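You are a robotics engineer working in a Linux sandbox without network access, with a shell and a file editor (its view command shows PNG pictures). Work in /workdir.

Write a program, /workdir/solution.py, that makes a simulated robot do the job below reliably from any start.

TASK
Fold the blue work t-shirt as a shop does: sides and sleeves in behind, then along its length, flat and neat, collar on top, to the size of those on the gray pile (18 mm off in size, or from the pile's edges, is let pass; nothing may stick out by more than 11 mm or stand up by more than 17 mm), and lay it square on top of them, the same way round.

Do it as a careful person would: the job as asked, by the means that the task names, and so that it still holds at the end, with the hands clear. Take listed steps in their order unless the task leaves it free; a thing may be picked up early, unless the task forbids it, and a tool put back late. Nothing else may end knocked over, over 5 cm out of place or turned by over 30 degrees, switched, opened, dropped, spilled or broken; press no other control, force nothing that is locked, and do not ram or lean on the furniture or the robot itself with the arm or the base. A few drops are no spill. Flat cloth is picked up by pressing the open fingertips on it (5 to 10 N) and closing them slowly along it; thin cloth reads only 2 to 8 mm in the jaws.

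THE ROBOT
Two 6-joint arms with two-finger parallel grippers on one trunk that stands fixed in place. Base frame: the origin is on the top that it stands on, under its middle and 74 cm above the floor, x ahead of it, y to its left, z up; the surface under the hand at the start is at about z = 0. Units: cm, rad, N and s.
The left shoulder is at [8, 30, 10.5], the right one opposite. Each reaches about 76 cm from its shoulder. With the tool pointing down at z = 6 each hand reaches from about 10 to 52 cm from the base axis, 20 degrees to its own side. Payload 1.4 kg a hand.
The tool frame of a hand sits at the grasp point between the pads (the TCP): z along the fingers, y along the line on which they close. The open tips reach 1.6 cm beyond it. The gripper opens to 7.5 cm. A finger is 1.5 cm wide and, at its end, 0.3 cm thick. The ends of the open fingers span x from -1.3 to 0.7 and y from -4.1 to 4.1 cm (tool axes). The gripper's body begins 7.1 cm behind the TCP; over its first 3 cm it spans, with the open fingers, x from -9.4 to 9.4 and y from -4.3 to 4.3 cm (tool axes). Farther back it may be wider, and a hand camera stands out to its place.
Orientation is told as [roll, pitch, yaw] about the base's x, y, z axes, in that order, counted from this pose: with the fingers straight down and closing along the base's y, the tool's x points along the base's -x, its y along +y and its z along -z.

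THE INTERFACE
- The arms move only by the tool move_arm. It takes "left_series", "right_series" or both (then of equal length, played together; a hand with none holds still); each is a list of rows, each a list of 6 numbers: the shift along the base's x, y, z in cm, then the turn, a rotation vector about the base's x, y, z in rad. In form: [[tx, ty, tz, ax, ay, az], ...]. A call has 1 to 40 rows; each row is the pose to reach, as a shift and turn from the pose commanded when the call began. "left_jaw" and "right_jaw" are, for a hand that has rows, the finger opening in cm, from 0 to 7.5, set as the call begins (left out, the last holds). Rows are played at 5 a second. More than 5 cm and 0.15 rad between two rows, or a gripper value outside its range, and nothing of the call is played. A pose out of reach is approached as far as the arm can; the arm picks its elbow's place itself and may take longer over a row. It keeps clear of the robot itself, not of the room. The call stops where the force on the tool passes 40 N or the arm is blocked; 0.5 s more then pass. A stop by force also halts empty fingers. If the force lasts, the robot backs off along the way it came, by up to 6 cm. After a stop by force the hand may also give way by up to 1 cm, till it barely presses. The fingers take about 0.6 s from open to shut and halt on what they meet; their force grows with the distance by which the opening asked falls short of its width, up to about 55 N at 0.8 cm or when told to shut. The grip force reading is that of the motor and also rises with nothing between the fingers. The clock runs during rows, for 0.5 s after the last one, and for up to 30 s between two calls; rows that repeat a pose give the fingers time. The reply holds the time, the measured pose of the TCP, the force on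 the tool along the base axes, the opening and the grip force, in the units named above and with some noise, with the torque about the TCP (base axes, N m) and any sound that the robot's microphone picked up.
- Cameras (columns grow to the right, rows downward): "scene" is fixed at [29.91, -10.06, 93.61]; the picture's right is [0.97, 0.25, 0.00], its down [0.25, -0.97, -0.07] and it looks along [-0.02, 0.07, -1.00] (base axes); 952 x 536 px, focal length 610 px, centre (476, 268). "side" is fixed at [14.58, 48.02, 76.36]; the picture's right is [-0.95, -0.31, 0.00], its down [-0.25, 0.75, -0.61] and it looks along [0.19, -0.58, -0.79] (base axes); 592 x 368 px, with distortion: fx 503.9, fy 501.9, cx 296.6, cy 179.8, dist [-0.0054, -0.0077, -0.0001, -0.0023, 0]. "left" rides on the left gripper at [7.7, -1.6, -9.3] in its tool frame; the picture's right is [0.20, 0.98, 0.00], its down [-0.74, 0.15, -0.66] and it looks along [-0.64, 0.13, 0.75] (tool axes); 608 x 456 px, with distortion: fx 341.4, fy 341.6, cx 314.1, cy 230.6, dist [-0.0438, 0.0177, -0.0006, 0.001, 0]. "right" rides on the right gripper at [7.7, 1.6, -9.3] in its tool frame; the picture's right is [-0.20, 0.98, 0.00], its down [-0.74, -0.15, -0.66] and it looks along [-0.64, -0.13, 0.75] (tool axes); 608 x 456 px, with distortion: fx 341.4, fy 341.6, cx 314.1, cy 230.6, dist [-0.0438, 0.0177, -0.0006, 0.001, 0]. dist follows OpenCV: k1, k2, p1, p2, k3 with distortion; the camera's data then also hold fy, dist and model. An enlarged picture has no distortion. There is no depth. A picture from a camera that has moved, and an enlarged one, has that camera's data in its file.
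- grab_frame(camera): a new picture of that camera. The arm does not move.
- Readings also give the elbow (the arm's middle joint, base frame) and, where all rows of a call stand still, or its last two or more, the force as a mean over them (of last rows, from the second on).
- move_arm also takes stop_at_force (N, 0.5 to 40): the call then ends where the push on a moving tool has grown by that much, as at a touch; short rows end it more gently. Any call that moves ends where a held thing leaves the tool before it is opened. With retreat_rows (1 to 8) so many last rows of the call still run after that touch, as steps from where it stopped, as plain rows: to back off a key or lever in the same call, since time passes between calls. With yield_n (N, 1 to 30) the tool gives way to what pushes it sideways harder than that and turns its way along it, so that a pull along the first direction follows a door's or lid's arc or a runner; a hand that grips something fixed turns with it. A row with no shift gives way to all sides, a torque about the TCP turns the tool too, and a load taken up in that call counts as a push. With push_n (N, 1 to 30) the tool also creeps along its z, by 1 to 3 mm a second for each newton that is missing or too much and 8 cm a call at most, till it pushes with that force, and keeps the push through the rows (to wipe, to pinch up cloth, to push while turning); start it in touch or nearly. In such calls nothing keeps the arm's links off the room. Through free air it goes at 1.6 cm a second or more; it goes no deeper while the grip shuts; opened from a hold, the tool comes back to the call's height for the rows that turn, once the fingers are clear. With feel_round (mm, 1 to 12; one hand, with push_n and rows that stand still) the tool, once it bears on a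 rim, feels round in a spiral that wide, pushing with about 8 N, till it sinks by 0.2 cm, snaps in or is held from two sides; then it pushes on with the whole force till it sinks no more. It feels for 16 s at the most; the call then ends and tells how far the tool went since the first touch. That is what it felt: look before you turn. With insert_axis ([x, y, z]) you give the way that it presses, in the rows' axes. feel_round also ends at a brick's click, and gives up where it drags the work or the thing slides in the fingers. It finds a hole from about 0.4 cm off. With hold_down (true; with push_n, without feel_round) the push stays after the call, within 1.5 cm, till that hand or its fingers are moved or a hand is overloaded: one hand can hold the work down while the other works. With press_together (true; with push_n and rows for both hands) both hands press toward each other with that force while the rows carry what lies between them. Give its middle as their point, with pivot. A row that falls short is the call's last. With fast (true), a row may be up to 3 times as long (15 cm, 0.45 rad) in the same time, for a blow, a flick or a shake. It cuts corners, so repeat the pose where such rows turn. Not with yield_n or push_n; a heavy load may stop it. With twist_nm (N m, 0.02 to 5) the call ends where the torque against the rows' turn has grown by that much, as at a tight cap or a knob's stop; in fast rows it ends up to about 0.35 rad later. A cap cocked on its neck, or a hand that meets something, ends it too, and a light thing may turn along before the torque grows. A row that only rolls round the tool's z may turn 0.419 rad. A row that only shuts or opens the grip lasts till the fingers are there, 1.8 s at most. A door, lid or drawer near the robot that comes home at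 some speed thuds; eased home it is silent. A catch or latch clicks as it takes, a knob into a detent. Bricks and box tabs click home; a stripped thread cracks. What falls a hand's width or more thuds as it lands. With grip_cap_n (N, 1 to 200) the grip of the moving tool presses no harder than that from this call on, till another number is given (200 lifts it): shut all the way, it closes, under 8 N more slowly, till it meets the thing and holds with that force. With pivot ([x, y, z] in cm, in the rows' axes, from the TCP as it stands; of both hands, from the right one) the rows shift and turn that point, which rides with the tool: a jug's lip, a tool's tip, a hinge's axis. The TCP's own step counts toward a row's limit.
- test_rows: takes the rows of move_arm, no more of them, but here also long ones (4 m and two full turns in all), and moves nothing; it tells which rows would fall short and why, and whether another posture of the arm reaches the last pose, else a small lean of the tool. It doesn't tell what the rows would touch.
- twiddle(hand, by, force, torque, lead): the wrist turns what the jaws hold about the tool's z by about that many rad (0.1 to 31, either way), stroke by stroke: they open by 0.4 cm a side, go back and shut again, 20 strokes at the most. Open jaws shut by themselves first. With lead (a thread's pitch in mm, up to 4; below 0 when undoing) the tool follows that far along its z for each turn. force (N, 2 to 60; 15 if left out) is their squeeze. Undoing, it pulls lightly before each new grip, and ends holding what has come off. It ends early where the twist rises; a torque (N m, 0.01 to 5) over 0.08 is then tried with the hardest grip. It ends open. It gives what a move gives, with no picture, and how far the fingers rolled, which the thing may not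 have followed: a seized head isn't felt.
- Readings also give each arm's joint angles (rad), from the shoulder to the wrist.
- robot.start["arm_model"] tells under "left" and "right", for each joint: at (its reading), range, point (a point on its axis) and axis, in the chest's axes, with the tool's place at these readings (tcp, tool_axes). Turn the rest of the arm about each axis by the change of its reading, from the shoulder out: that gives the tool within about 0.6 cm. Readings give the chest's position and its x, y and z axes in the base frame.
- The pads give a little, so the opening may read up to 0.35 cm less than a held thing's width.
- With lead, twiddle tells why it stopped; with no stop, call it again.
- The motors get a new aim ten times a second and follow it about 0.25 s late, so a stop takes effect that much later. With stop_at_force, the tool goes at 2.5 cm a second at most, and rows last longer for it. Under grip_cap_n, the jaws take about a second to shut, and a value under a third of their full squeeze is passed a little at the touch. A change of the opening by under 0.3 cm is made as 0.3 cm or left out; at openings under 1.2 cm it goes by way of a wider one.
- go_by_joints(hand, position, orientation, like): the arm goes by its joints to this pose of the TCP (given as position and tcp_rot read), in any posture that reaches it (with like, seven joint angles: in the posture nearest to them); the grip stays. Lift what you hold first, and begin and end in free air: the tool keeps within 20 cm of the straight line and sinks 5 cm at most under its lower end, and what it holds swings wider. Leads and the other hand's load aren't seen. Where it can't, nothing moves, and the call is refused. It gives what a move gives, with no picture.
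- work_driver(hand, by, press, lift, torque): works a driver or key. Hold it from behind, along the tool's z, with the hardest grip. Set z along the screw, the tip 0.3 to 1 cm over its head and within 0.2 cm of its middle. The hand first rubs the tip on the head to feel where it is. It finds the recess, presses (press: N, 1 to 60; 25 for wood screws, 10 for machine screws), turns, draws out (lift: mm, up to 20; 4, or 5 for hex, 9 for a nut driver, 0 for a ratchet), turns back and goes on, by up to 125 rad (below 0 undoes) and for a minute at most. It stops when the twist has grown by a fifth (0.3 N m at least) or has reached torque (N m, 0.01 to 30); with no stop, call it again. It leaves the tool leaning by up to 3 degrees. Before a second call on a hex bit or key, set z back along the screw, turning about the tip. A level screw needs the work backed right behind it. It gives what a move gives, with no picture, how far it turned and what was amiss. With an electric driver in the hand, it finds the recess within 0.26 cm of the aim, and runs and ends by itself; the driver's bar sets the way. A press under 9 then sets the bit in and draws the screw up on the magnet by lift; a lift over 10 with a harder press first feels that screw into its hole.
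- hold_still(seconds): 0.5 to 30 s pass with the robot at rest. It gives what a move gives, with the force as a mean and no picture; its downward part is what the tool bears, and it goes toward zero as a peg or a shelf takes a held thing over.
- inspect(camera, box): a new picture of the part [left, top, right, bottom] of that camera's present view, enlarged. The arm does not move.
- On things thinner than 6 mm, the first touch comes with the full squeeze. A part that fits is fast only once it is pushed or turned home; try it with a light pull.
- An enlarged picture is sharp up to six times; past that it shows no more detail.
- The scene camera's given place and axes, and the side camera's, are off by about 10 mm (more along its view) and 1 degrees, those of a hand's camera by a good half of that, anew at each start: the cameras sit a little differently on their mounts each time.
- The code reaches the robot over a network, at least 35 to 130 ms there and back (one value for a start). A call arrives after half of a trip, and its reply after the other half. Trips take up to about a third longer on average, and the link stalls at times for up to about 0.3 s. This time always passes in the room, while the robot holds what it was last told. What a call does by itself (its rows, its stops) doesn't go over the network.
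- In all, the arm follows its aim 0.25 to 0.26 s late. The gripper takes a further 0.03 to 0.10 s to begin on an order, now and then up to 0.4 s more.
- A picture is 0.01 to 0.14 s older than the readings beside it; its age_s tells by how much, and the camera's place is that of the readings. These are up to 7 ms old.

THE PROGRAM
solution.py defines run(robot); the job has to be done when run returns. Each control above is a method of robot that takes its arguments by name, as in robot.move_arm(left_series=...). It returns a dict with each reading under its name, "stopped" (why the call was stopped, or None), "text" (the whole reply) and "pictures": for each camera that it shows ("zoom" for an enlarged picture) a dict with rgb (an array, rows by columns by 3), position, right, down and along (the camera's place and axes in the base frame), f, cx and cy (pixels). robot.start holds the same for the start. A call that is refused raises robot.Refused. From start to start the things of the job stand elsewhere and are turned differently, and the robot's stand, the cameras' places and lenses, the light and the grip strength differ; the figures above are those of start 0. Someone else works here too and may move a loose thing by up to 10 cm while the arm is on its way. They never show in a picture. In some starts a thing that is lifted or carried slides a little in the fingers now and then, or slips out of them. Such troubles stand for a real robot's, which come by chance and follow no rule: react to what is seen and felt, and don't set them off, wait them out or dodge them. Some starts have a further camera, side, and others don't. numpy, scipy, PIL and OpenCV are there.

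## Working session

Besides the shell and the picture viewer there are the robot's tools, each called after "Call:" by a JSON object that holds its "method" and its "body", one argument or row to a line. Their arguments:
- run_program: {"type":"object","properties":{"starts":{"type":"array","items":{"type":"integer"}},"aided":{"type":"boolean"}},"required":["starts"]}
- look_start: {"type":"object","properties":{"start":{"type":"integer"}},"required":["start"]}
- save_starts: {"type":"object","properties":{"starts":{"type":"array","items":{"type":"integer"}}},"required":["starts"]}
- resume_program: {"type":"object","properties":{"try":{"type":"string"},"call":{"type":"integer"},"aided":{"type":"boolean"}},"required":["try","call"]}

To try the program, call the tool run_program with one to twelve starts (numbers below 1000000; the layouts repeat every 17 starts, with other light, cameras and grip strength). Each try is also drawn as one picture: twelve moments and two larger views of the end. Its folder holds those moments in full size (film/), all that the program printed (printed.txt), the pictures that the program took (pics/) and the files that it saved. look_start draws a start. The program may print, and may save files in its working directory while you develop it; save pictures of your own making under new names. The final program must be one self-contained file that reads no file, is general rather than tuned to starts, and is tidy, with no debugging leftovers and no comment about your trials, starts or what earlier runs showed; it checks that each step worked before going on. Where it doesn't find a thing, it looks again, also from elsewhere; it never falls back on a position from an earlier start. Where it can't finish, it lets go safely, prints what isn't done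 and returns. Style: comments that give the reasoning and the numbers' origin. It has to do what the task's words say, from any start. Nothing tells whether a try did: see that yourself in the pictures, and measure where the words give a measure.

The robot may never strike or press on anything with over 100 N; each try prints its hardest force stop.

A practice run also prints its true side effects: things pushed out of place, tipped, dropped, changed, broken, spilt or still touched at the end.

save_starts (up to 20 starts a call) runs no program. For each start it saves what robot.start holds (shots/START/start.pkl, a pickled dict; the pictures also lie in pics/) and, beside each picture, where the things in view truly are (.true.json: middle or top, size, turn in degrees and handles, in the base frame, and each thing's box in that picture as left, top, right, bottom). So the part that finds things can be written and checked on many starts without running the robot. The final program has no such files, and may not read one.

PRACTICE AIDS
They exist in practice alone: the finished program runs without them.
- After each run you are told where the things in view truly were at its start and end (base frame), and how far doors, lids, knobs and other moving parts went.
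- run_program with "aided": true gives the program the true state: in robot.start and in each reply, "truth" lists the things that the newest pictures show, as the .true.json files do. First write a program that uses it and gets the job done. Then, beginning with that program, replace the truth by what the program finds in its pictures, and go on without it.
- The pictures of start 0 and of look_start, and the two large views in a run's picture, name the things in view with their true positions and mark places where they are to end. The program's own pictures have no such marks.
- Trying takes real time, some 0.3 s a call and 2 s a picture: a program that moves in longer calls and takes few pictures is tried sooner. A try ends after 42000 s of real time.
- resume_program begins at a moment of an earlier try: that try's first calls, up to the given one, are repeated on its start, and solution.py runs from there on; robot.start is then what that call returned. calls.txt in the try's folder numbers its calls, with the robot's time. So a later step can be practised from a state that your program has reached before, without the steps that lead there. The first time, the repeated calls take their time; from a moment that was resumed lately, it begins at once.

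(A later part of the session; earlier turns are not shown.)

```bash
cd /workdir; cat src/5_job.py
```

```text
# ---------------------------------------------------------------- finding things

def over(pose, points, z, yaw, tilt=0.0):
    """States for both hands, from places and yaws in the pose's own axes."""
    states = np.zeros((2, 6))
    states[:, :2], states[:, 2] = to_base(pose, points), z
    states[:, 3], states[:, 4] = pose[2] + np.asarray(yaw), tilt
    return states


def left_only(state):
    return np.array([state, PARKED[0, RIGHT]])


def observe(arms, find, what):
    """What find() makes of the scene with the hands out of the way, and that view."""
    for place in PARKED:
        arms.travel(arms.reachable(place))
        view = arms.look("scene")
        found = find(view)
        if found is not None:
            return found, view
    raise GiveUp(what + " is not to be seen")


def survey(arms):
    """Calibrate cameras and hands on the spread shirt."""
    # Each hand's camera looks at its end of the shirt twice, turned by 35 degrees in between,
    # which tells the error of its mount from that of the wrist.
    stops = [([[38, 4], [8, 5]], rad([-115, -65])), ([[42, 0], [10, 0]], rad([-150, -30]))]
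    for _ in range(3):
        shirt, view = observe(arms, find_spread_shirt, "the spread blue shirt")
        if abs(wrap(shirt[2] - np.pi / 2)) > rad(45):
            raise GiveUp("the shirt doesn't lie with its hem to the left hand and its collar to the right")
        views = [view]
        for points, yaws in stops:
            arms.travel(arms.reachable(over(shirt, points, 13, yaws)), **jaws(BOTH, 0))
            views += [arms.look(camera) for camera in ("left", "right", "scene")]
        _, mounts, slack, share = calibrate(views, shirt)
        log("cal", share, np.degrees(slack[:, :3]).ravel(), slack[:, 3:].ravel())
        if share > 0.7:
            arms.learn(mounts, slack)
            return
    raise GiveUp("the cameras don't agree on where the shirt lies")


def above(arms, pose):
    """The left hand's place for a picture of a whole folded shirt from 36 cm, past its shut fingers."""
    away = pose[:2] - FEET[LEFT]
    place = FEET[LEFT] + max(np.linalg.norm(away) - 9, 27) * unit(heading(away))
    return arms.reachable(left_only(np.r_[place, 26, heading(away) + rad(100), rad(-28), rad(-23)]))


def locate_pile(arms):
    """The pile's pose in the scene picture.  If too little of it shows there, the left camera seeks it."""
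    arms.travel(arms.reachable(PARKED[1]), **jaws([LEFT], 0))
    scene = arms.look("scene")
    pile = find_pile(scene)
    for place in ([42, 40, 0], [45, 20, 0], [38, 55, 0], [30, 35, 0]):
        if pile is None:
            arms.travel(above(arms, np.array(place)))
            rough = find_pile(arms.look("left"))
            pile = None if rough is None else pile_near(scene, rough)
            log("SEEK", rough, pile)
    if pile is None:
        raise GiveUp("the gray pile is not to be seen")
    log("pile", pile)
    return pile


def approach(arms, hands, find, what, plan, opening, floor):
    """Find the cloth, plan on it and bring the hands over their grips; anew if it has been moved."""
    for _ in range(4):
        found, before = observe(arms, find, what)
        legs = plan(found)
        arms.travel(arms.at_height(hands, floor + 3, legs[0][0]), **jaws(hands, opening))
        hull = cv2.convexHull(blue_outline(before, floor).astype(np.float32))[:, 0]
        now = blue_outline(arms.look("scene"), floor)
        now = now[before.clear(before.sights_to(now, floor))]
        if np.sum(outside(hull, now) > 1.0) < 10:
            return found, legs
        log("MOVED")
    raise GiveUp(what + " doesn't stay in its place")


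def plan_legs(arms, legs, level=False):
    """Settle the legs of one hold together.

    The first row stands for the pinch and the last 3 cm down to it; there both fingers must be level.
    """
    rows = np.concatenate([legs[0][:1] + [0, 0, 3, 0, 0, 0]] + [leg[1:] for leg in legs])
    stiffness = np.tile([3, 1e4, 0.6] if level else [3, 0.3, 0.6], (len(rows), 2, 1))
    stiffness[0] = [10, 1e4, 3]
    rows = settle(rows, stiffness, arms.slack)
    ends = np.cumsum([0] + [len(leg) - 1 for leg in legs])
    return [rows[a:b + 1] for a, b in zip(ends, ends[1:])]


def slide(arms, hands, z, near, places, yaws, way):
    """Slide the shirt over the table under spread fingertips, through the poses that way() gives.

    Cloth grips cloth better than it grips the table, so all layers go along.
    """
    def plan(found):
        poses = np.array([found[0], *way(found[0])])
        rows = [over(pose, places, z, yaws) for a, b in zip(poses, poses[1:]) for pose in np.linspace(a, b, 6)]
        return plan_legs(arms, [paced([row if hands == BOTH else left_only(row[LEFT]) for row in rows], 2.0, 0.07)], True)

    _, (rows,) = approach(arms, hands, lambda view: find_folded(view, z, near), "the blue shirt", plan, 7.5, z)
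    arms.press(hands, z, V['force'])
    here = arms.where()
    for hand in hands:
        give = np.linalg.norm(rows[:, hand, :2] - FEET[hand], axis=1)
        rows[:, hand, 2] = here[hand, 2] - V['force'] * give / 225
    arms.play(rows)
    snap(arms, "scene")
    arms.play(arms.steer([arms.at_height(hands, z + 4)], 2.2))


# ---------------------------------------------------------------- the sides

FAR, NEAR = -1, 1    # the sign of each side in the shirt's own axes


def with_sides_in(sides):
    """The shirt's outline with those sides folded away."""
    across = np.clip(SHIRT[:, 1], -10 if FAR in sides else -99, 10 if NEAR in sides else 99)
    return np.c_[SHIRT[:, 0], across]


def plan_side(arms, shirt, side, inset):
    """Lift the line of the fold until the side hangs, carry it inward, and lay it back outward.

    The hanging side meets the table on the inner side of the line, so it ends up behind the front.
    """
    half = np.array([V['half'][0], V['half'][1 if side == FAR else 2]]) - inset
    grips = np.c_[[44.15, 3.35], side * half]
    # Each row: inward and up at the hem, inward and up at the shoulder, degrees of tilt.  The heights
    # are what hangs from each hand: 8 cm of side at the hem, 18 cm of sleeve at the shoulder.
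    path = np.array([[0, 0.4, 0, 0.4, 0], [1, 3.5, 1.5, 6, 0], [3, 6.5, 5, 12, 0], [6, 8.7, 10, 16.5, 6],
                     [10.2, 9.2, 15, 17.3, 15], [9.2, 5.7, 14, 15.5, 21], [5, 4.5, 7, 12, 30],
                     [1.5, 3.2, 2, 7, 30], [-1.5, 2, -1.5, 2.8, 30], [-3, 1.5, -3, 1.5, 30]])
    path[3:6, 2:4] += (10.35 - (V['half'][1] + V['half'][2]) / 2) * np.array([[0, .8], [.6, .8], [.6, .6]])
    path[3:7, :2] += (9.6 - V['half'][0]) * np.array([[0, 1], [1, 1], [1, .9], [.6, .5]])
    if side == FAR:    # a hem that lies near the robot is drawn farther out, to leave room for the hand
        path[5:, 0] -= np.clip(31 - to_base(shirt, [48, 0])[0], 0, 10) * np.array([0.1, 0.35, 0.65, 0.9, 1])
    # The cameras point away from each other, unless the right wrist can't roll that far.
    roll = wrap(shirt[2] - heading(to_base(shirt, grips[RIGHT] + [0, 3]) - FEET[RIGHT]))
    yaws = np.array([-np.pi, -np.pi if roll > rad(118) else 0])
    way, span = [], np.linalg.norm(grips[LEFT] - grips[RIGHT])
    for row in path:
        points = grips - np.outer(row[[0, 2]], [0, side])
        points[LEFT, 0] -= span - np.sqrt(span ** 2 - np.sum((row[:2] - row[2:4]) ** 2))
        way.append(over(shirt, points, row[[1, 3]], yaws, -side * np.cos(yaws) * rad(row[4])))
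    return plan_legs(arms, [paced(way[:5], 2.1), paced(way[4:], 2.1)])


def fold_side(arms, side, done):
    before, after = with_sides_in(done), with_sides_in(done + [side])
    for inset in (0, 1):
        _, legs = approach(arms, BOTH, lambda view: find_spread_shirt(view, before), "the blue shirt",
                           lambda shirt: plan_side(arms, shirt, side, inset), 4, SHIRT_Z)
        arms.pinch(BOTH, 4, SHIRT_Z, 8.5, EMPTY)
        for leg in legs:
            arms.carry(BOTH, leg)
        arms.set_jaws(BOTH, 3.5)
        arms.play(arms.steer([arms.aim - np.c_[3 * tool_axes(arms.aim)[..., 2], np.zeros((2, 3))]], 3))
        shirt, view = observe(arms, lambda view: find_spread_shirt(view, after, 0.5), "the blue shirt")
        edge = np.sort(side * to_own(shirt, blue_outline(view, SHIRT_Z))[:, 1])[-4]
        log("side", side, shirt, edge)
        if edge < 12.5:
            return
    raise GiveUp("a side or sleeve still shows")


# ---------------------------------------------------------------- the length

def turn_strip(arms, pile):
    """Turn the strip to point away from the robot, so that the hands can work side by side."""
    goal = np.r_[np.array([V['neck'], min(-6, pile[1] - 35.5)]) + 23.3 * unit(rad(V['f'])), rad(V['f'])]

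    def way(pose):    # the collar passes outside the right arm's foot
        return [[max(goal[0], 33), (pose[1] + goal[1]) / 2, (pose[2] + goal[2]) / 2], goal]

    slide(arms, BOTH, 0.6, np.pi / 2, [[15, 0], [-10, 0]], rad([-110, 10]), way)


def plan_length(arms, strip):
    """Lift the strip by its middle until the hem hangs free, and lay both halves down away from the collar."""
    pose, (left, right, _), _ = strip
    at = V['at']
    across = np.array([np.polyval(left, at) - V['inset'], np.polyval(right, at) + V['inset']])
    # Each row: forward, up, wider apart, degrees of tilt and of lean.
    path = V['path']
    way = [over(pose, np.c_[[at + on] * 2, across + [wider, -wider]], z, rad([-90, 90]), rad([tilt, -tilt]))
           + [0, 0, 0, 0, 0, rad(lean)] for on, z, wider, tilt, lean in path]
    return plan_legs(arms, [paced(way[:V['k'] + 1], V['v1'], 0.12), paced(way[V['k']:], V['v2'], 0.12)])


def fold_length(arms):
    if not RESUME:
        turn_strip(arms, locate_pile(arms))
    STAGE[:] = ['g', 0]
    strip, legs = approach(arms, BOTH, lambda view: find_folded(view, 0.6, 0.2), "the narrowed shirt",
                           lambda strip: plan_length(arms, strip), V['open1'], 0.5)
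    log("strip", strip[0], 2 * strip[2], strip[1])
    arms.pinch(BOTH, V['open1'], 0.5, V['press'], V['thick'])
    for leg in legs if V['pause'] else [np.concatenate([legs[0], legs[1][1:]])]:
        arms.carry(BOTH, leg)
        snap(arms, "scene", "left", "right")
    arms.set_jaws(BOTH, 4)
    arms.play(arms.steer([arms.aim - np.c_[3 * tool_axes(arms.aim)[..., 2], np.zeros((2, 3))]], 3))


# ---------------------------------------------------------------- onto the pile

TRAIL = 15.5    # cloth drawn by a corner turns about a point this far behind the fingers, like a trailer
DIAGONAL = rad(43)    # from the folded shirt's middle to the left corner of its fold
FOOT_PLATE = np.array([[2.5, 20], [9.7, 20], [9.7, 40], [2.5, 40]])    # of the left arm


def towing_start(pile):
    """Where the shirt lies best: just clear of the pile, and as straight behind it as there is room."""
    to_go = np.arange(0, 50, 0.5)
    corners = 1.05 * HALF_SIZE * [[1, 1], [1, 0], [1, -1], [-1, -1], [-1, 0], [-1, 1], [0, 1]]
    for turn in rad(np.arange(0, 75, 2)):
        angles = pile[2] + DIAGONAL + turn * np.minimum(to_go / V['bend'], 1)
        middles = pile[:2] + 3 * (unit(angles) - unit(angles[0])) - 0.5 * np.cumsum(unit(angles), 0)
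        for pose in np.c_[middles, angles - DIAGONAL][to_go > 20]:
            rim = to_base(pose, corners)
            room = outside(FOLDED, to_own(pile, rim))
            if room[0] > 5 and room.min() > 3 and outside(FOLDED, to_own(pose, to_base(pile, FOLDED))).min() > 4:
                break    # the fingers need the more room at the left corner of the fold
        if (np.linalg.norm(pose[:2] - FEET[LEFT]) > 22.5 and outside(rim, np.zeros((1, 2)))[0] > 9
                and outside(FOOT_PLATE, rim).min() > 2):
            break
    return pose


def towing_way(start, angle, end, goal_angle):
    """Places and directions for the trailer's turning point: straight on, then a bend into the goal.

    A swerve makes up for what the way would miss by; the shorter the way, the gentler it has to be.
    """
    length = np.linalg.norm(end - start) + 1e-6
    to_go = np.linspace(length, 0, 25)
    plain = goal_angle + wrap(angle - goal_angle) * np.minimum(to_go / min(V['bend'], length), 1)
    swerve = np.minimum(1, np.minimum((length - to_go) / min(3, length / 4), 3 * to_go / length))
    angles = plain + np.outer(np.linspace(-1, 1, 81), swerve) * rad(4 + 1.5 * length) * (length > 2)
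    ways = np.cumsum(unit(angles), 1) - unit(angles[:, :1])
    best = abs(wrap(heading(ways[:, -1]) - heading(end - start))).argmin()
    chord = ways[best, -1]
    return start + ways[best] * max((end - start) @ chord, 0.01) / (chord @ chord), angles[best]


def track(arms, pile, shape, held, angle, offset):
    """The held shirt's heading, and the way from the fingers to where their grip would lie if flat.

    shape is the shirt's outline and held the grip, both in its own axes.  The offset is along and
    across the pull: along it the lift shortens the cloth, across it only the camera's error counts.
    """
    fingers = arms.where()[LEFT, :3]

    def pose(x):
        grip = fingers[:2] + (offset + x[:2]) @ axes(angle + x[2] + heading(held))
        return np.r_[grip - held @ axes(angle + x[2]), angle + x[2]]

    points = draped_outline(arms.look("scene"), pile, pose(np.zeros(3))[:2], fingers)
    points = points[np.linalg.norm(points - fingers[:2], axis=1) > 9]
    change, left = robust_fit(lambda x: outside(shape, to_own(pose(x), points)), [2, 0.4, 0.15], (3, 2, 1.5, 1, 0.7, 0.7))
    log("DRAG expected", np.degrees(angle - pile[2]).round(1), "seen", np.degrees(pose(change)[2] - pile[2]).round(1),
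        "middle", to_own(pile, pose(change)[:2]), "offset", offset + change[:2], len(left), np.sum(abs(left) < 0.7))
    snap(arms, "left")
    return pose(change), offset + change[:2]


def tow(arms, pile, near):
    """Take the folded shirt by the left corner of its fold and draw it up onto the pile.

    Lifted, it would fall open; drawn, it keeps its shape.  Shirt and pile are compared in the same
    camera, so that its errors cancel.
    """
    # The fingers close along the shirt if the wrist can roll that far at the end.
    yaw = max(-np.pi / 2, heading(to_base(pile, [9, 8]) - FEET[LEFT]) - rad(110) - pile[2])

    def find(view):
        found = find_folded(view, 1.2, near)
        if found is not None:
            pose, (side, other, front), half_length = found
            corner = np.array([np.polyval(front, 9), np.polyval(side, half_length - 2)])
            log("package", pose[:2], np.degrees(pose[2]), 2 * half_length, np.polyval(side - other, [3 - half_length, half_length]))
            return pose, corner - V['corner'], as_polygon(to_own(pose, draped_outline(view, pile, pose[:2])))

    def plan(found):
        return plan_legs(arms, [np.array([left_only(over(*found[:2], z, yaw)[LEFT]) for z in (1, 4)])])

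    (pose, grip, shape), _ = approach(arms, [LEFT], find, "the folded shirt", plan, 6, 1.0)
    if not 20 < np.ptp(shape[:, 0]) < 32:
        raise GiveUp("the fold along the length didn't hold")
    arms.pinch([LEFT], 6, 1.0, 7, 0.5)
    held = grip + [-1.0, 0.6]    # the pinch gathers that much cloth
    diagonal, offset = heading(held), np.array([2.5, 0.0])
    axle = held - TRAIL * unit(diagonal)
    yaw = arms.aim[LEFT, 3] - pose[2]
    arms.play(arms.steer([left_only(np.r_[arms.where()[LEFT, :2] + 1.5 * unit(pose[2] + diagonal), 7, arms.aim[LEFT, 3:]])], 2.2))
    pose, offset = track(arms, pile, shape, held, pose[2], offset)
    for rest in (18, 11.5, 7, 3.5, 0, 0, 0):
        points, angles = towing_way(to_base(pose, axle), pose[2] + diagonal, to_base(pile, axle + V['bias']), pile[2] + diagonal)
        to_go = np.linalg.norm(points - points[-1], axis=1)
        if to_go[0] < rest + 1.5 if rest else to_go[0] < 0.35 and abs(wrap(pose[2] - pile[2])) < rad(1.5):
            continue
        way = np.zeros((len(points), 6))
        way[:, :2] = arms.aim[LEFT, :2] + points + TRAIL * unit(angles) - to_base(pose, held)
        way[:, 2], way[:, 3] = np.interp(to_go, [3, 12], [V['zl'], V['zd']]), angles - diagonal + yaw
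        way = [*way[to_go > rest][1:], [np.interp(-rest, -to_go, column) for column in way.T]]
        if not arms.carry([LEFT], arms.steer([left_only(state) for state in way], V['vt'])):
            raise GiveUp("the shirt slipped out of the fingers on its way to the pile")
        pose, offset = track(arms, pile, shape, held, way[-1][3] - yaw, offset)
    arms.go(arms.at_height([LEFT], 5.8))
    arms.set_jaws([LEFT], 5)


def judge(arms, station, from_above, from_scene):
    """The shirt's pose in the pile's axes, and its half size along them."""
    arms.travel(station, 13)
    arms.set_jaws([LEFT], 0)
    top = to_own(from_above, draped_outline(arms.look("left"), from_above, from_above[:2]))
    arms.travel(arms.reachable(PARKED[1]), 13)
    scene = to_own(from_scene, draped_outline(arms.look("scene"), from_scene, from_scene[:2]))
    snap(arms, "side")
    result = None
    for name, points in (("both", np.vstack([top, scene])), ("above", top), ("scene", scene)):
        found = square_up(points, np.zeros(3), HALF_SIZE[0]) if len(points) > 40 else None
        if found is not None:
            low, high = np.percentile(points, [0.5, 99.5], axis=0)
            log("JUDGE", name, (low + high) / 2, np.degrees(found[0][2]).round(1), "size", high - low)
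            result = np.r_[(low + high) / 2, found[0][2]], (high - low) / 2
    if result is None:
        raise GiveUp("the shirt is not on the pile")
    return result


def lay_on_pile(arms):
    pile = locate_pile(arms)
    station = above(arms, pile)
    arms.travel(station)
    from_above = find_pile(arms.look("left"))
    from_above = pile if from_above is None else from_above
    start = towing_start(pile)
    log("start", start)
    slide(arms, [LEFT], 1.2, 0.2, [[0, 0], [0, 0]], rad(-90), lambda pose: [start])
    tow(arms, pile, start[2])
    error, half_size = judge(arms, station, from_above, pile)
    if abs(half_size - HALF_SIZE).max() > 0.9:
        raise GiveUp("the shirt is on the pile, but measures %.1f by %.1f cm" % tuple(2 * half_size))
    if (abs(error[:2]) + abs(half_size - HALF_SIZE)).max() > 1.8:
        raise GiveUp("the shirt is on the pile, but not square with it")


def run(robot):
    arms = Arms(robot)
    to_do = ["folding the sides in", "folding the shirt along its length", "laying it square on the pile"]
    try:
        survey(arms)
        fold_side(arms, FAR, [])
        fold_side(arms, NEAR, [FAR])
        to_do.pop(0)
        fold_length(arms)
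        to_do.pop(0)
        lay_on_pile(arms)
        print("Done: the folded shirt lies on the pile.")
    except (GiveUp, robot.Refused) as reason:
        print("Not done: %s (%s)." % (", ".join(to_do), reason))
    try:
        arms.set_jaws(BOTH, 5)
        arms.travel(arms.reachable(PARKED[1]), 14)
    except (GiveUp, robot.Refused) as reason:
        print("The hands are open but not parked (%s)." % reason)
```

```bash
cd /workdir; cat src/4_arms.py; cat dev/debug.py
```

```text
# ---------------------------------------------------------------- moving

BOTH = [LEFT, RIGHT]
# Two places beside the work, from which the hands hide none of it.
PARKED = np.array([[[24, 52, 14, rad(30), 0, 0], [29, -48, 12, rad(10), 0, 0]],
                   [[17, 57, 14, rad(60), 0, 0], [27, -55, 14, rad(-20), 0, 0]]])
EMPTY = 0.12    # a single layer of cloth, doubled by the pinch, reads 0.17 cm


class Arms:
    """Plays rows of states for both hands, and takes pictures."""

    def __init__(self, robot):
        self.robot, self.last = robot, robot.start
        self.sent = [self.read(hand) for hand in BOTH]
        self.learn(np.zeros((3, 6)), np.zeros((2, 5)))

    def learn(self, mounts, slack):
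        self.mounts, self.slack = mounts, slack
        self.aim = self.states(self.sent)

    def read(self, hand):
        turn = Rotation.from_euler("xyz", self.last[HANDS[hand] + "_tcp_rot"])
        return np.array(self.last[HANDS[hand] + "_position"]), turn.as_matrix() @ DOWN

    def states(self, poses):
        """The true states that belong to two TCPs with their axes, as the robot counts them."""
        found = []
        for hand, (tcp, frame) in enumerate(poses):
            tip, slack = tcp + TIP * frame[:, 2], self.slack[hand]
            turn = Rotation.from_rotvec(slack_turn(hand, tip, frame, slack)) * Rotation.from_matrix(frame @ DOWN)
            yaw, tilt, lean = turn.as_euler("ZXY") * [1, 1, -1]
            outward = heading(tip[:2] - FEET[hand])
            found.append(np.r_[tip + np.r_[slack[3:], 0], outward + wrap(yaw - outward), tilt, lean])
        return np.array(found)

    def where(self):
        return self.states([self.read(hand) for hand in BOTH])

    def widths(self):
        return np.array([self.last[name + "_gripper_width"] for name in HANDS])

    def look(self, camera):
        picture = self.robot.grab_frame(camera=camera)["pictures"][camera]
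        balls = [arm_shape(hand, state, self.slack[hand])[1] for hand, state in enumerate(self.where())]
        if camera not in HANDS:
            return View(picture, balls).correct(self.mounts, self.slack)
        hand = HANDS.index(camera)
        tcp, frame = self.read(hand)
        view = View(picture, balls, hand, tcp + TIP * frame[:, 2], frame, self.widths()[hand])
        return view.correct(self.mounts, self.slack)

    def play(self, rows, fast=False, **options):
        """Go through the rows, the first of which stands for the present aim.  False if cut short."""
        rows = np.concatenate([self.aim[None], rows[1:]])
        # A row may be 5 cm and 0.15 rad long, a fast one three times that; longer ones are divided.
        frames = tool_axes(rows)
        turns = np.arccos(np.clip(((frames[1:] * frames[:-1]).sum((-1, -2)) - 1) / 2, -1, 1))
        lengths = np.maximum(np.linalg.norm(np.diff(rows[..., :3], axis=0), axis=-1) / 4.7, turns / 0.14)
        parts = 1 + (lengths.max(1) / (3 if fast else 1)).astype(int)
        rows = np.concatenate([np.linspace(a, b, n + 1)[1:] for a, b, n in zip(rows, rows[1:], parts)])
        for call in np.array_split(rows, (len(rows) + 39) // 40):
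            series, ends = {}, []
            for hand, (start, start_frame) in enumerate(self.sent):
                tcp, frame = command(hand, call[:, hand], self.slack[hand])
                turn = Rotation.from_matrix(frame @ start_frame.T).as_rotvec()
                series[HANDS[hand] + "_series"] = np.c_[tcp - start, turn].round(5).tolist()
                ends.append((tcp[-1], frame[-1]))
            self.last = self.robot.move_arm(fast=bool(fast), **series, **options)
            self.sent, self.aim = ends, call[-1].copy()
            if self.last["stopped"] or "out of reach" in self.last["text"]:
                self.sent, self.aim = [self.read(hand) for hand in BOTH], self.where()
                return False
        return True

    def go(self, goal, step=4.4, **options):
        count = int(np.linalg.norm((goal - self.aim)[:, :3], axis=1).max() / step) + 2
        return self.play(np.linspace(self.aim, goal, count), **options)

    def at_height(self, hands, z, states=None):
        states = np.array(self.aim if states is None else states)
        states[hands, 2] = z
        return states

    def reachable(self, states):
        return settle([states], [1, 0.3, 0.3], self.slack)[0]

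    def steer(self, way, step):
        """Rows from the present aim along the way, within the arms' limits."""
        rows = paced([self.aim, *way], step)
        stiffness = np.tile([1, 0.3, 0.6], (len(rows), 2, 1))
        stiffness[0] = 1e4
        return settle(rows, stiffness, self.slack)

    def travel(self, goal, height=10, **options):
        """Empty hands go straight up, across at least at that height, and down to the goal."""
        for attempt in range(3):
            start, end = (self.at_height(BOTH, np.maximum(s[:, 2], height), s) for s in (self.aim, goal))
            # If they were in each other's way, one goes after the other.
            first = [np.array([start[LEFT], end[RIGHT]]), np.array([end[LEFT], start[RIGHT]])]
            rows = paced([self.aim, start, *first[:attempt][-1:], end, goal], 4.2, 0.11)
            stiffness = np.full((len(rows), 1, 1), 0.05)
            stiffness[[0, -1]] = 1e4
            self.play(settle(rows, stiffness, self.slack), **options)
            if abs((self.aim - goal) * [1, 1, 1, 8, 8, 8]).max() < 1:
                return
        raise GiveUp("the hands' way is blocked")

    def set_jaws(self, hands, opening, shift=np.zeros((2, 2))):
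        self.go(self.aim + np.c_[shift, np.zeros((2, 4))], 0.45, grip_cap_n=40, **jaws(hands, opening))
        for _ in range(3):
            if abs(self.widths()[hands] - opening).max() > 1.6:
                self.go(self.aim)

    def press(self, hands, floor, force):
        """Set the fingertips on cloth that lies at about the height floor, with that force.

        Friction spoils the force readings, so the arm's own give is used: it presses with
        225 / r newtons for each cm that its aim lies too deep, r cm from its first axis.
        """
        self.go(self.at_height(hands, floor - 0.7), step=1.7)
        here = self.where()
        depth = here[:, 2] - force * np.linalg.norm(here[:, :2] - FEET, axis=1) / 225
        self.go(self.at_height(hands, depth[hands]))

    def pinch(self, hands, opening, floor, force, thickness, shift=np.zeros((2, 2))):
        """Pinch up cloth from just above it.  A hand that gets too few layers tries again, harder."""
        for attempt in range(3):
            if attempt:
                self.go(self.at_height(hands, floor + 1))
                self.set_jaws(hands, min(opening + attempt * 0.75, 7.5))
                self.go(self.at_height(hands, floor + 3))
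            self.press(hands, floor, force + 1.5 * attempt)
            self.set_jaws(hands, 0, shift * (attempt == 0))
            hands = [hand for hand in hands if self.widths()[hand] < thickness]
            if not hands:
                return
        if self.widths()[hands].min() < EMPTY:
            raise GiveUp("the fingers get no hold of the cloth")

    def carry(self, hands, rows, **options):
        """Play the rows, going on after a stop for as long as the hands hold the cloth."""
        for _ in range(4):
            done = self.play(rows, **options)
            if self.widths()[hands].min() < EMPTY:
                return False
            rows = rows[np.linalg.norm((rows - self.aim)[..., :3], axis=(1, 2)).argmin() + 1:]
            if done or len(rows) < 2:
                return True
        return False


def jaws(hands, opening):
    return {HANDS[hand] + "_jaw": opening for hand in hands}




# ================================================================ practice hooks
import json, time, sys, traceback
np.set_printoptions(suppress=True, precision=2, linewidth=220)
V = dict(DEFAULT)
STAGE = ['s', 0]; T0 = time.time(); CALLS = [0]; LASTPILE = {}
def log(*a):
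    with open('log.txt', 'a') as f: print(*a, file=f)
def snap(arms, *cams):
    for c in cams:
        try: arms.robot.grab_frame(camera=c)
        except arms.robot.Refused: pass
class Spy:
    def __init__(s, r): s.r = r; s.start = s.last = r.start; s.Refused = r.Refused; s.arms = None; s.moved = True
    def move_arm(s, **a):
        o = s.last = s.r.move_arm(**a); CALLS[0] += 1; s.moved = True; return o
    def grab_frame(s, camera):
        if camera == 'side' and 'side' not in s.start['pictures'] and not RESUME: raise s.Refused('none')
        o = s.r.grab_frame(camera=camera); CALLS[0] += 1; p = o['pictures'][camera]
        STAGE[1] += s.moved; s.moved = False; tag = '%s%02d' % tuple(STAGE)
        cv2.imwrite(f'{tag}_{camera}.jpg', p['rgb'][..., ::-1], [1, 95])
        json.dump({**{k: np.asarray(v).tolist() for k, v in p.items() if k != 'rgb'}, 'truth': o.get('truth'), 'mounts': s.arms.mounts.tolist(), 'slack': s.arms.slack.tolist(),
                   'read': {k: np.asarray(v).tolist() for k, v in s.last.items() if k.startswith(('left', 'right'))}}, open(f'{tag}_{camera}.json', 'w'))
        for t in o.get('truth') or []:
            if 'blue' in t['name'] and camera == 'scene': log('  TRUTH', tag, CALLS[0], json.dumps({k: v for k, v in t.items() if k not in ('box', 'name')}))
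            if 'gray' in t['name'] and LASTPILE.get(t['centre'][2] > 2) != (t['centre'], t['yaw']):
                LASTPILE[t['centre'][2] > 2] = (t['centre'], t['yaw']); log('  PILE', tag, t['centre'], t['yaw'] - 90)
        return {k: v for k, v in o.items() if k != 'truth'}
_play = Arms.play
def play(self, rows, fast=False, **kw):
    self.robot.arms = self; m = margins(np.asarray(rows), self.slack); want = np.array(rows[-1]); ok = _play(self, rows, fast, **kw); o = self.last
    who = '<'.join(f.name for f in traceback.extract_stack()[-2:-5:-1])
    log(f"[{CALLS[0]}] {STAGE[0]} {who} n={len(rows)-1} t={o['t']:.1f} real={time.time()-T0:.0f}", '' if m.min() > 0 else f"!! margin {m.min():.2f} at {np.unravel_index(m.argmin(), m.shape)[0]}:{m.min(0).argmin()}")
    for h, x in enumerate(self.where()):
        if np.ptp(np.asarray(rows)[:, h], axis=0).max() > .05 or HANDS[h] + '_jaw' in kw:
            log('    ', HANDS[h], x[:3], np.degrees(x[3:]).round(), 'err', (x - want[h])[:3], 'F', o[HANDS[h] + '_ft_force'], 'w', o[HANDS[h] + '_gripper_width'])
    extra = [l for l in o['text'].split('\n') if not l.startswith(('left_', 'right_', 't:', 'chest', 'stops so far', 'left joints', 'right joints'))]; extra = [l.replace(' hand out of reach, approached as far as the arm can', '') for l in extra]
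    if extra and extra != ['']: log('     !! TEXT', extra)
    return ok
Arms.play = play
def staged(name, letter):
    f = globals()[name]
    def g(*a, **k):
        l = letter(*a) if callable(letter) else letter
        if l != STAGE[0]: STAGE[:] = [l, 0]
        return f(*a, **k)
    globals()[name] = g
staged('fold_side', lambda arms, side, *a: 'a' if side == FAR else 'b'); staged('fold_length', 'c'); staged('lay_on_pile', 'p'); staged('tow', 'd'); staged('judge', 'e')
_run = run
RESUME = {}
def run(robot):
    spy = Spy(robot)
    if robot.start['t'] > 0.01:
        RESUME.update(RES[min(RES, key=lambda k: abs(k - float(robot.start['pictures']['scene']['position'][0])))]); V.update(RESUME['V']); log(V)
        arms = spy.arms = Arms(spy); arms.learn(np.array(RESUME['mounts']), np.array(RESUME['slack']))
        aim = min((arms.reachable(p) for p in PARKED), key=lambda p: abs(p - arms.aim).max()); arms.aim = aim
        arms.sent = [command(h, aim[h], arms.slack[h]) for h in BOTH]; pile = np.array(RESUME['pile'])
        try: exec(RESUME['code'])
        except GiveUp as e: print('GiveUp', e)
        STAGE[:] = ['z', 0]; snap(arms, 'scene', 'side'); return
    V.update(VAR.get(round(float(robot.start['pictures']['scene']['position'][0]), 2), {})); log(V)
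    try: _run(spy)
    except Exception: log('!! CRASH', traceback.format_exc()); raise
    STAGE[:] = ['z', 0]; snap(spy.arms, 'scene', 'side')
def exp_lay(arms, pile):
    STAGE[:] = ['d', 0]
    def find(view):
        pose, (side, other, front), hl = find_folded(view, 1.2, 0.2)
        return pose, np.array([np.polyval(front, V['gy']) - V['gx'], V['gy']])
    def plan(found):
        pose, g = found
        up = [left_only(over(pose, g + [x, y], z, rad(-90), rad(t))[LEFT]) for x, y, z, t in V['up']]
        legs = [paced(up, 2.6, .12)]
        for leg in V['legs']:
            legs.append(paced([legs[-1][-1]] + [left_only(over(pile, [x, y], z, rad(-90 + a), rad(t))[LEFT]) for x, y, z, a, t in leg], 2.6, .12))
        return plan_legs(arms, legs)
    _, legs = approach(arms, [LEFT], find, "the folded shirt", plan, V['open2'], 1.0)
    arms.pinch([LEFT], V['open2'], 1.0, 7, 0.25)
    for leg in legs:
        arms.carry([LEFT], leg); snap(arms, 'scene', 'left')
    arms.go(arms.at_height([LEFT], 5.8)); arms.set_jaws([LEFT], 5)
    STAGE[:] = ['e', 0]; arms.travel(above(arms, pile), 13, **jaws([LEFT], 7.5)); snap(arms, 'left', 'scene', 'side')
    for x, y, yaw, o1, o2, force in V['pats']:
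        arms.travel(arms.reachable(left_only(over(pile, [x, y], 9.5, rad(yaw))[LEFT])), 10, **jaws([LEFT], o1))
        arms.press([LEFT], 5.2, force)
        if o2 != o1: arms.set_jaws([LEFT], o2)
        arms.go(arms.at_height([LEFT], 10), 2.5); snap(arms, 'scene', 'left')
    if V['pats']:
        arms.travel(above(arms, pile), 13, **jaws([LEFT], 7.5)); snap(arms, 'left', 'scene', 'side')
```

```bash
cd /workdir; cat src/1_base.py src/2_arm.py
```

```text
import cv2
import numpy as np
from scipy.interpolate import CubicHermiteSpline
from scipy.linalg import block_diag
from scipy.ndimage import map_coordinates
from scipy.spatial.transform import Rotation

HANDS = ("left", "right")
LEFT, RIGHT = 0, 1
rad = np.radians


class GiveUp(Exception):
    """The job cannot go on; the text says why."""


# ---------------------------------------------------------------- plane geometry
# A pose is (x, y, heading).  Its own axes are (along the heading, to the left of it).

def unit(angle):
    return np.stack([np.cos(angle), np.sin(angle)], -1)


def heading(vector):
    return np.arctan2(vector[..., 1], vector[..., 0])


def wrap(angle):
    return (angle + np.pi) % (2 * np.pi) - np.pi


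def axes(angle):
    return np.array([unit(angle), unit(angle + np.pi / 2)])


def to_base(pose, points):
    return pose[:2] + np.asarray(points, float) @ axes(pose[2])


def to_own(pose, points):
    return (np.asarray(points, float) - pose[:2]) @ axes(pose[2]).T


def outside(polygon, points):
    """Distance of each point from an anticlockwise polygon, negative within it."""
    side = np.roll(polygon, -1, 0) - polygon
    reach = points[:, None] - polygon
    along = np.clip((reach * side).sum(-1) / ((side * side).sum(-1) + 1e-9), 0, 1)
    distance = np.linalg.norm(reach - along[..., None] * side, axis=-1).min(1)
    winding = wrap(np.diff(heading(reach), append=heading(reach[:, :1]))).sum(1)
    return np.where(abs(winding) > np.pi, -distance, distance)


def robust_fit(residuals, spread, widths):
    """Parameters (prior: 0 +- spread) that bring the residuals, in pixels, to zero.

    Each pass ignores what lies well beyond its width, so the fit goes from coarse to fine.
    Neighbouring edge points err together, so six of them count as one.
    """
    spread = np.asarray(spread, float)
    x, eye = np.zeros(len(spread)), np.eye(len(spread))
    for width in widths:
        now = residuals(x * spread)
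        slope = np.stack([(residuals((x + 0.01 * e) * spread) - now) * 100 for e in eye], 1)
        weight = 1 / (1 + (now / width) ** 2) ** 2 / width ** 2 / 6
        x -= np.linalg.solve(slope.T @ (weight[:, None] * slope) + eye, slope.T @ (weight * now) + x)
    return x * spread, residuals(x * spread)


# ---------------------------------------------------------------- the arms
# A hand's state is (x, y, z, yaw, tilt, lean).  x, y, z is the point between the fingertips.
# A pinch raises a ridge of cloth in the direction yaw; the hand's camera is on the other side.
# tilt points the fingers to the left of the ridge, lean points them along it.

TIP = 1.7                                     # shut fingertips beyond the TCP
DOWN = np.diag([-1.0, 1.0, -1.0])             # the tool's axes at roll = pitch = yaw = 0
# Lengths and ranges are those of robot.start["arm_model"].
FEET = np.array([[6.0, 30.0], [6.0, -30.0]])  # the upright first axes
SHOULDER = np.array([2.0, 10.5])              # outward from that axis, and up
UPPER_ARM, FOREARM, FOREARM_CRANK, WRIST_LINK = 26.4, 25.22, 0.2403, 7.4
WRIST = np.array([-4.4, 0.0, -16.5])          # where the last two axes meet, in the tool's axes
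# Balls (x, y, z, radius) that cover the right gripper, in its tool's axes; the left is mirrored.
HAND_BALLS = np.array([
    [-4.4, 0, -16.5, 4.2], [-4.4, 0, -12, 3.6], [-5.5, 0, -8.2, 4], [-2, 0, -8.2, 4],  # body
    [8.6, 1.7, -10.4, 2.2], [3.5, 1, -11, 1.5],                                        # camera
    [-7.3, 3.2, -6.7, 2.3], [-7.3, -3.2, -6.7, 2.3], [-3.6, 3, -4.2, 2.2], [-3.6, -3, -4.2, 2.2],
    [-0.7, 2.5, -1, 1.8], [-0.7, -2.5, -1, 1.8]])                                      # fingers
RADII = np.r_[HAND_BALLS[:, 3], 4.3, [4.5] * 6]  # then the wrist's motor and the two long links
CAMERA_BALL, WRIST_BALLS = 4, [0, 1, 2, 12]
ELBOW_X = -5.5      # keeps the elbow within the table's back edge, where there is a wall


def tool_axes(state):
    """The tool's x, y and z as columns."""
    (cy, ct, cl), (sy, st, sl) = (np.moveaxis(f(state[..., 3:]), -1, 0) for f in (np.cos, np.sin))
    ridge = np.stack([cy, sy, 0 * cy], -1)
    closing = np.stack([-sy * ct, cy * ct, st], -1)
    down = np.stack([-sy * st, cy * st, -ct], -1)
    cl, sl = cl[..., None], sl[..., None]
    return np.stack([down * sl - ridge * cl, closing, down * cl + ridge * sl], -1)


def slack_turn(hand, tip, frame, slack):
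    """Rotation vector from the read to the true hand, about the fingertips.

    slack holds the play of the three wrist joints, whose axes go round with the arm, and then the
    shift in x and y from the read to the true fingertips.
    """
    out = unit(heading(tip[..., :2] - FEET[hand]))
    side = np.stack([-out[..., 1], out[..., 0], 0 * out[..., 0]], -1)
    fingers = frame[..., 2]
    return slack[0] * np.cross(fingers, side) + slack[1] * side + slack[2] * fingers


def command(hand, state, slack):
    """TCP and axes to ask for, so that the hand truly takes the state."""
    frame = tool_axes(state)
    turn = -slack_turn(hand, state[..., :3], frame, slack)
    frame = Rotation.from_rotvec(turn.reshape(-1, 3)).as_matrix().reshape(frame.shape) @ frame
    return state[..., :3] - np.r_[slack[3:], 0] - TIP * frame[..., 2], frame


def arm_shape(hand, state, slack):
    """Margins to the joints' ends (rad, or dm of reach), the balls, and points up the upper arm."""
    tcp, frame = command(hand, state, slack)
    wrist = tcp + frame @ WRIST
    away = wrist[..., :2] - FEET[hand]
    out, across = unit(heading(away)), unit(heading(away) + np.pi / 2)
    outward, sideways = ((d[..., None] * frame[..., :2, :]).sum(-2) for d in (out, across))
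    pitch = np.arctan2(outward[..., 2], -frame[..., 2, 2])
    roll = np.arctan2(sideways[..., 0], sideways[..., 1])

    # Shoulder, elbow and wrist bend in one upright plane: (outward, up) from the shoulder.
    hub = np.stack([np.linalg.norm(away, axis=-1), wrist[..., 2]], -1) - SHOULDER
    bend = hub + WRIST_LINK * unit(np.pi / 2 + pitch)
    spare = UPPER_ARM + FOREARM - np.linalg.norm(bend, axis=-1)
    span = UPPER_ARM + FOREARM - np.maximum(spare, 1e-6)

    def corner(a, b, opposite):
        return np.arccos(np.clip((a * a + b * b - opposite ** 2) / (2 * a * b), -1, 1))

    def in_room(points):
        points = np.stack(points, -2) + SHOULDER
        return np.concatenate([FEET[hand] + points[..., :1] * out[..., None, :], points[..., 1:]], -1)

    upper = heading(bend) + corner(UPPER_ARM, span, FOREARM)
    fore = upper - np.pi + corner(UPPER_ARM, FOREARM, span) - FOREARM_CRANK
    elbow = UPPER_ARM * unit(upper)
    crank = elbow + FOREARM * np.sin(FOREARM_CRANK) * unit(fore + np.pi / 2)
    gripper = HAND_BALLS[:, :3] * [1, 2 * hand - 1, 1] - [0, 0, TIP]
    balls = np.concatenate([
        state[..., None, :3] + gripper @ np.swapaxes(tool_axes(state), -1, -2),
        in_room([hub + 7.3 * unit(pitch), 0.7 * elbow, elbow]
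                + [crank + k * (bend - crank) for k in (0.25, 0.5, 0.75, 1)])], -2)
    joints = [spare / 10, 1.535 - abs(np.pi / 2 - pitch + fore), 2.055 - abs(roll),
              (in_room([elbow, crank])[..., 0].min(-1) - ELBOW_X) / 20]
    return joints, balls, in_room([0 * elbow - [2, 6]] + [k * elbow for k in np.linspace(0, 1, 7)])


def distances(a, b):
    squares = (a * a).sum(-1)[..., None] + (b * b).sum(-1)[..., None, :] - 2 * a @ np.swapaxes(b, -1, -2)
    return np.sqrt(np.maximum(squares, 0))


def margins(states, slack):
    """How far states (..., both hands, 6) are from each limit; 0.05 is about 3 degrees or 1 cm.

    The robot ends a call where it comes too near itself.  test_rows shows that it wants about
    7.5 cm between a hand and its own upper arm, 8 cm to the post at the origin, and 15 cm from a
    wrist to the other upper arm.  It doesn't allow for the hands' cameras; the balls do.
    """
    shapes = [arm_shape(hand, states[..., hand, :], slack[hand]) for hand in (LEFT, RIGHT)]
    found, count = [], len(HAND_BALLS)
    for hand, (joints, balls, upper_arm) in enumerate(shapes):
        under = np.minimum(states[..., hand, 2], 6)
        found += joints + [
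            ((distances(balls[..., :count, :], upper_arm).min(-1) - RADII[:count]).min(-1) - 7.5) / 20,
            ((np.linalg.norm(balls[..., :2], axis=-1) - RADII).min(-1) - 8) / 20,
            (distances(balls[..., WRIST_BALLS, :], shapes[1 - hand][2]).min((-1, -2)) - 15) / 40,
            (balls[..., CAMERA_BALL, 2] - under - 2.5) / 10]
    between = distances(shapes[LEFT][1], shapes[RIGHT][1]) - RADII - RADII[:, None]
    return np.stack(found + [between.min((-1, -2)) / 20], -1)


def settle(rows, stiffness, slack):
    """Change yaw, tilt and lean of the rows (n, both hands, 6) as little as keeps all margins.

    stiffness is the cost of changing each angle.  Changes are also kept smooth from row to row.
    """
    rows = np.array(rows, float)
    count = len(rows)
    stiffness = np.broadcast_to(stiffness, (count, 2, 3)).ravel()
    steps = np.diff(np.eye(count), axis=0)
    cost = np.kron(steps.T @ steps, np.diag([10.0, 3.0, 20.0] * 2)) + np.diag(stiffness)
    probes = np.zeros((7, 1, 2, 6))
    probes[1:, ..., 3:] = 0.005 * np.eye(6).reshape(6, 1, 2, 3)

    def changed(change):
        return rows + np.concatenate([np.zeros((count, 2, 3)), change.reshape(count, 2, 3)], -1)

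    def lack(states, weight):
        return weight * 0.015 * np.logaddexp(0, (0.05 - margins(states, slack)) / 0.015)

    # Gauss-Newton steps, each cut to its best length, with the margins made ever more binding.
    change = np.zeros(6 * count)
    for weight in np.minimum(np.geomspace(1, 100, 16), 15):
        near = lack(changed(change) + probes, weight)
        slope = np.moveaxis((near[1:] - near[0]) / 0.005, 0, -1)
        gradient = np.einsum("nki,nk->ni", slope, near[0]).ravel() + cost @ change
        step = np.linalg.solve(cost + block_diag(*(np.swapaxes(slope, 1, 2) @ slope + 0.1 * np.eye(6))), gradient)
        tries = change - np.outer([0, 0.1, 0.25, 0.5, 1, 1.5], step)
        lacks = lack(np.array([changed(t) for t in tries]), weight)
        change = tries[np.argmin((lacks ** 2).sum((1, 2)) + ((tries @ cost) * tries).sum(1))]
    return changed(change)


def paced(way, step, turn=0.085):
    """Rows through the way's states, about step cm or turn rad apart, eased at both ends."""
    way = np.asarray(way, float)
    legs = np.diff(way, axis=0)
    lengths = np.maximum(np.linalg.norm(legs[..., :3], axis=-1) / step,
                         np.linalg.norm(legs[..., 3:], axis=-1) / turn).max(1)
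    marks = np.r_[0, np.cumsum(lengths + 1e-6)]
    shares = np.ones(int(np.ceil(marks[-1])) + (marks[-1] > 1))
    shares[[0, -1]] = 0.5
    at = np.r_[0, np.cumsum(shares)] / shares.sum() * marks[-1]
    columns = [np.interp(at, marks, column) for column in way.reshape(len(way), -1).T]
    return np.stack(columns, 1).reshape(-1, 2, 6)
```

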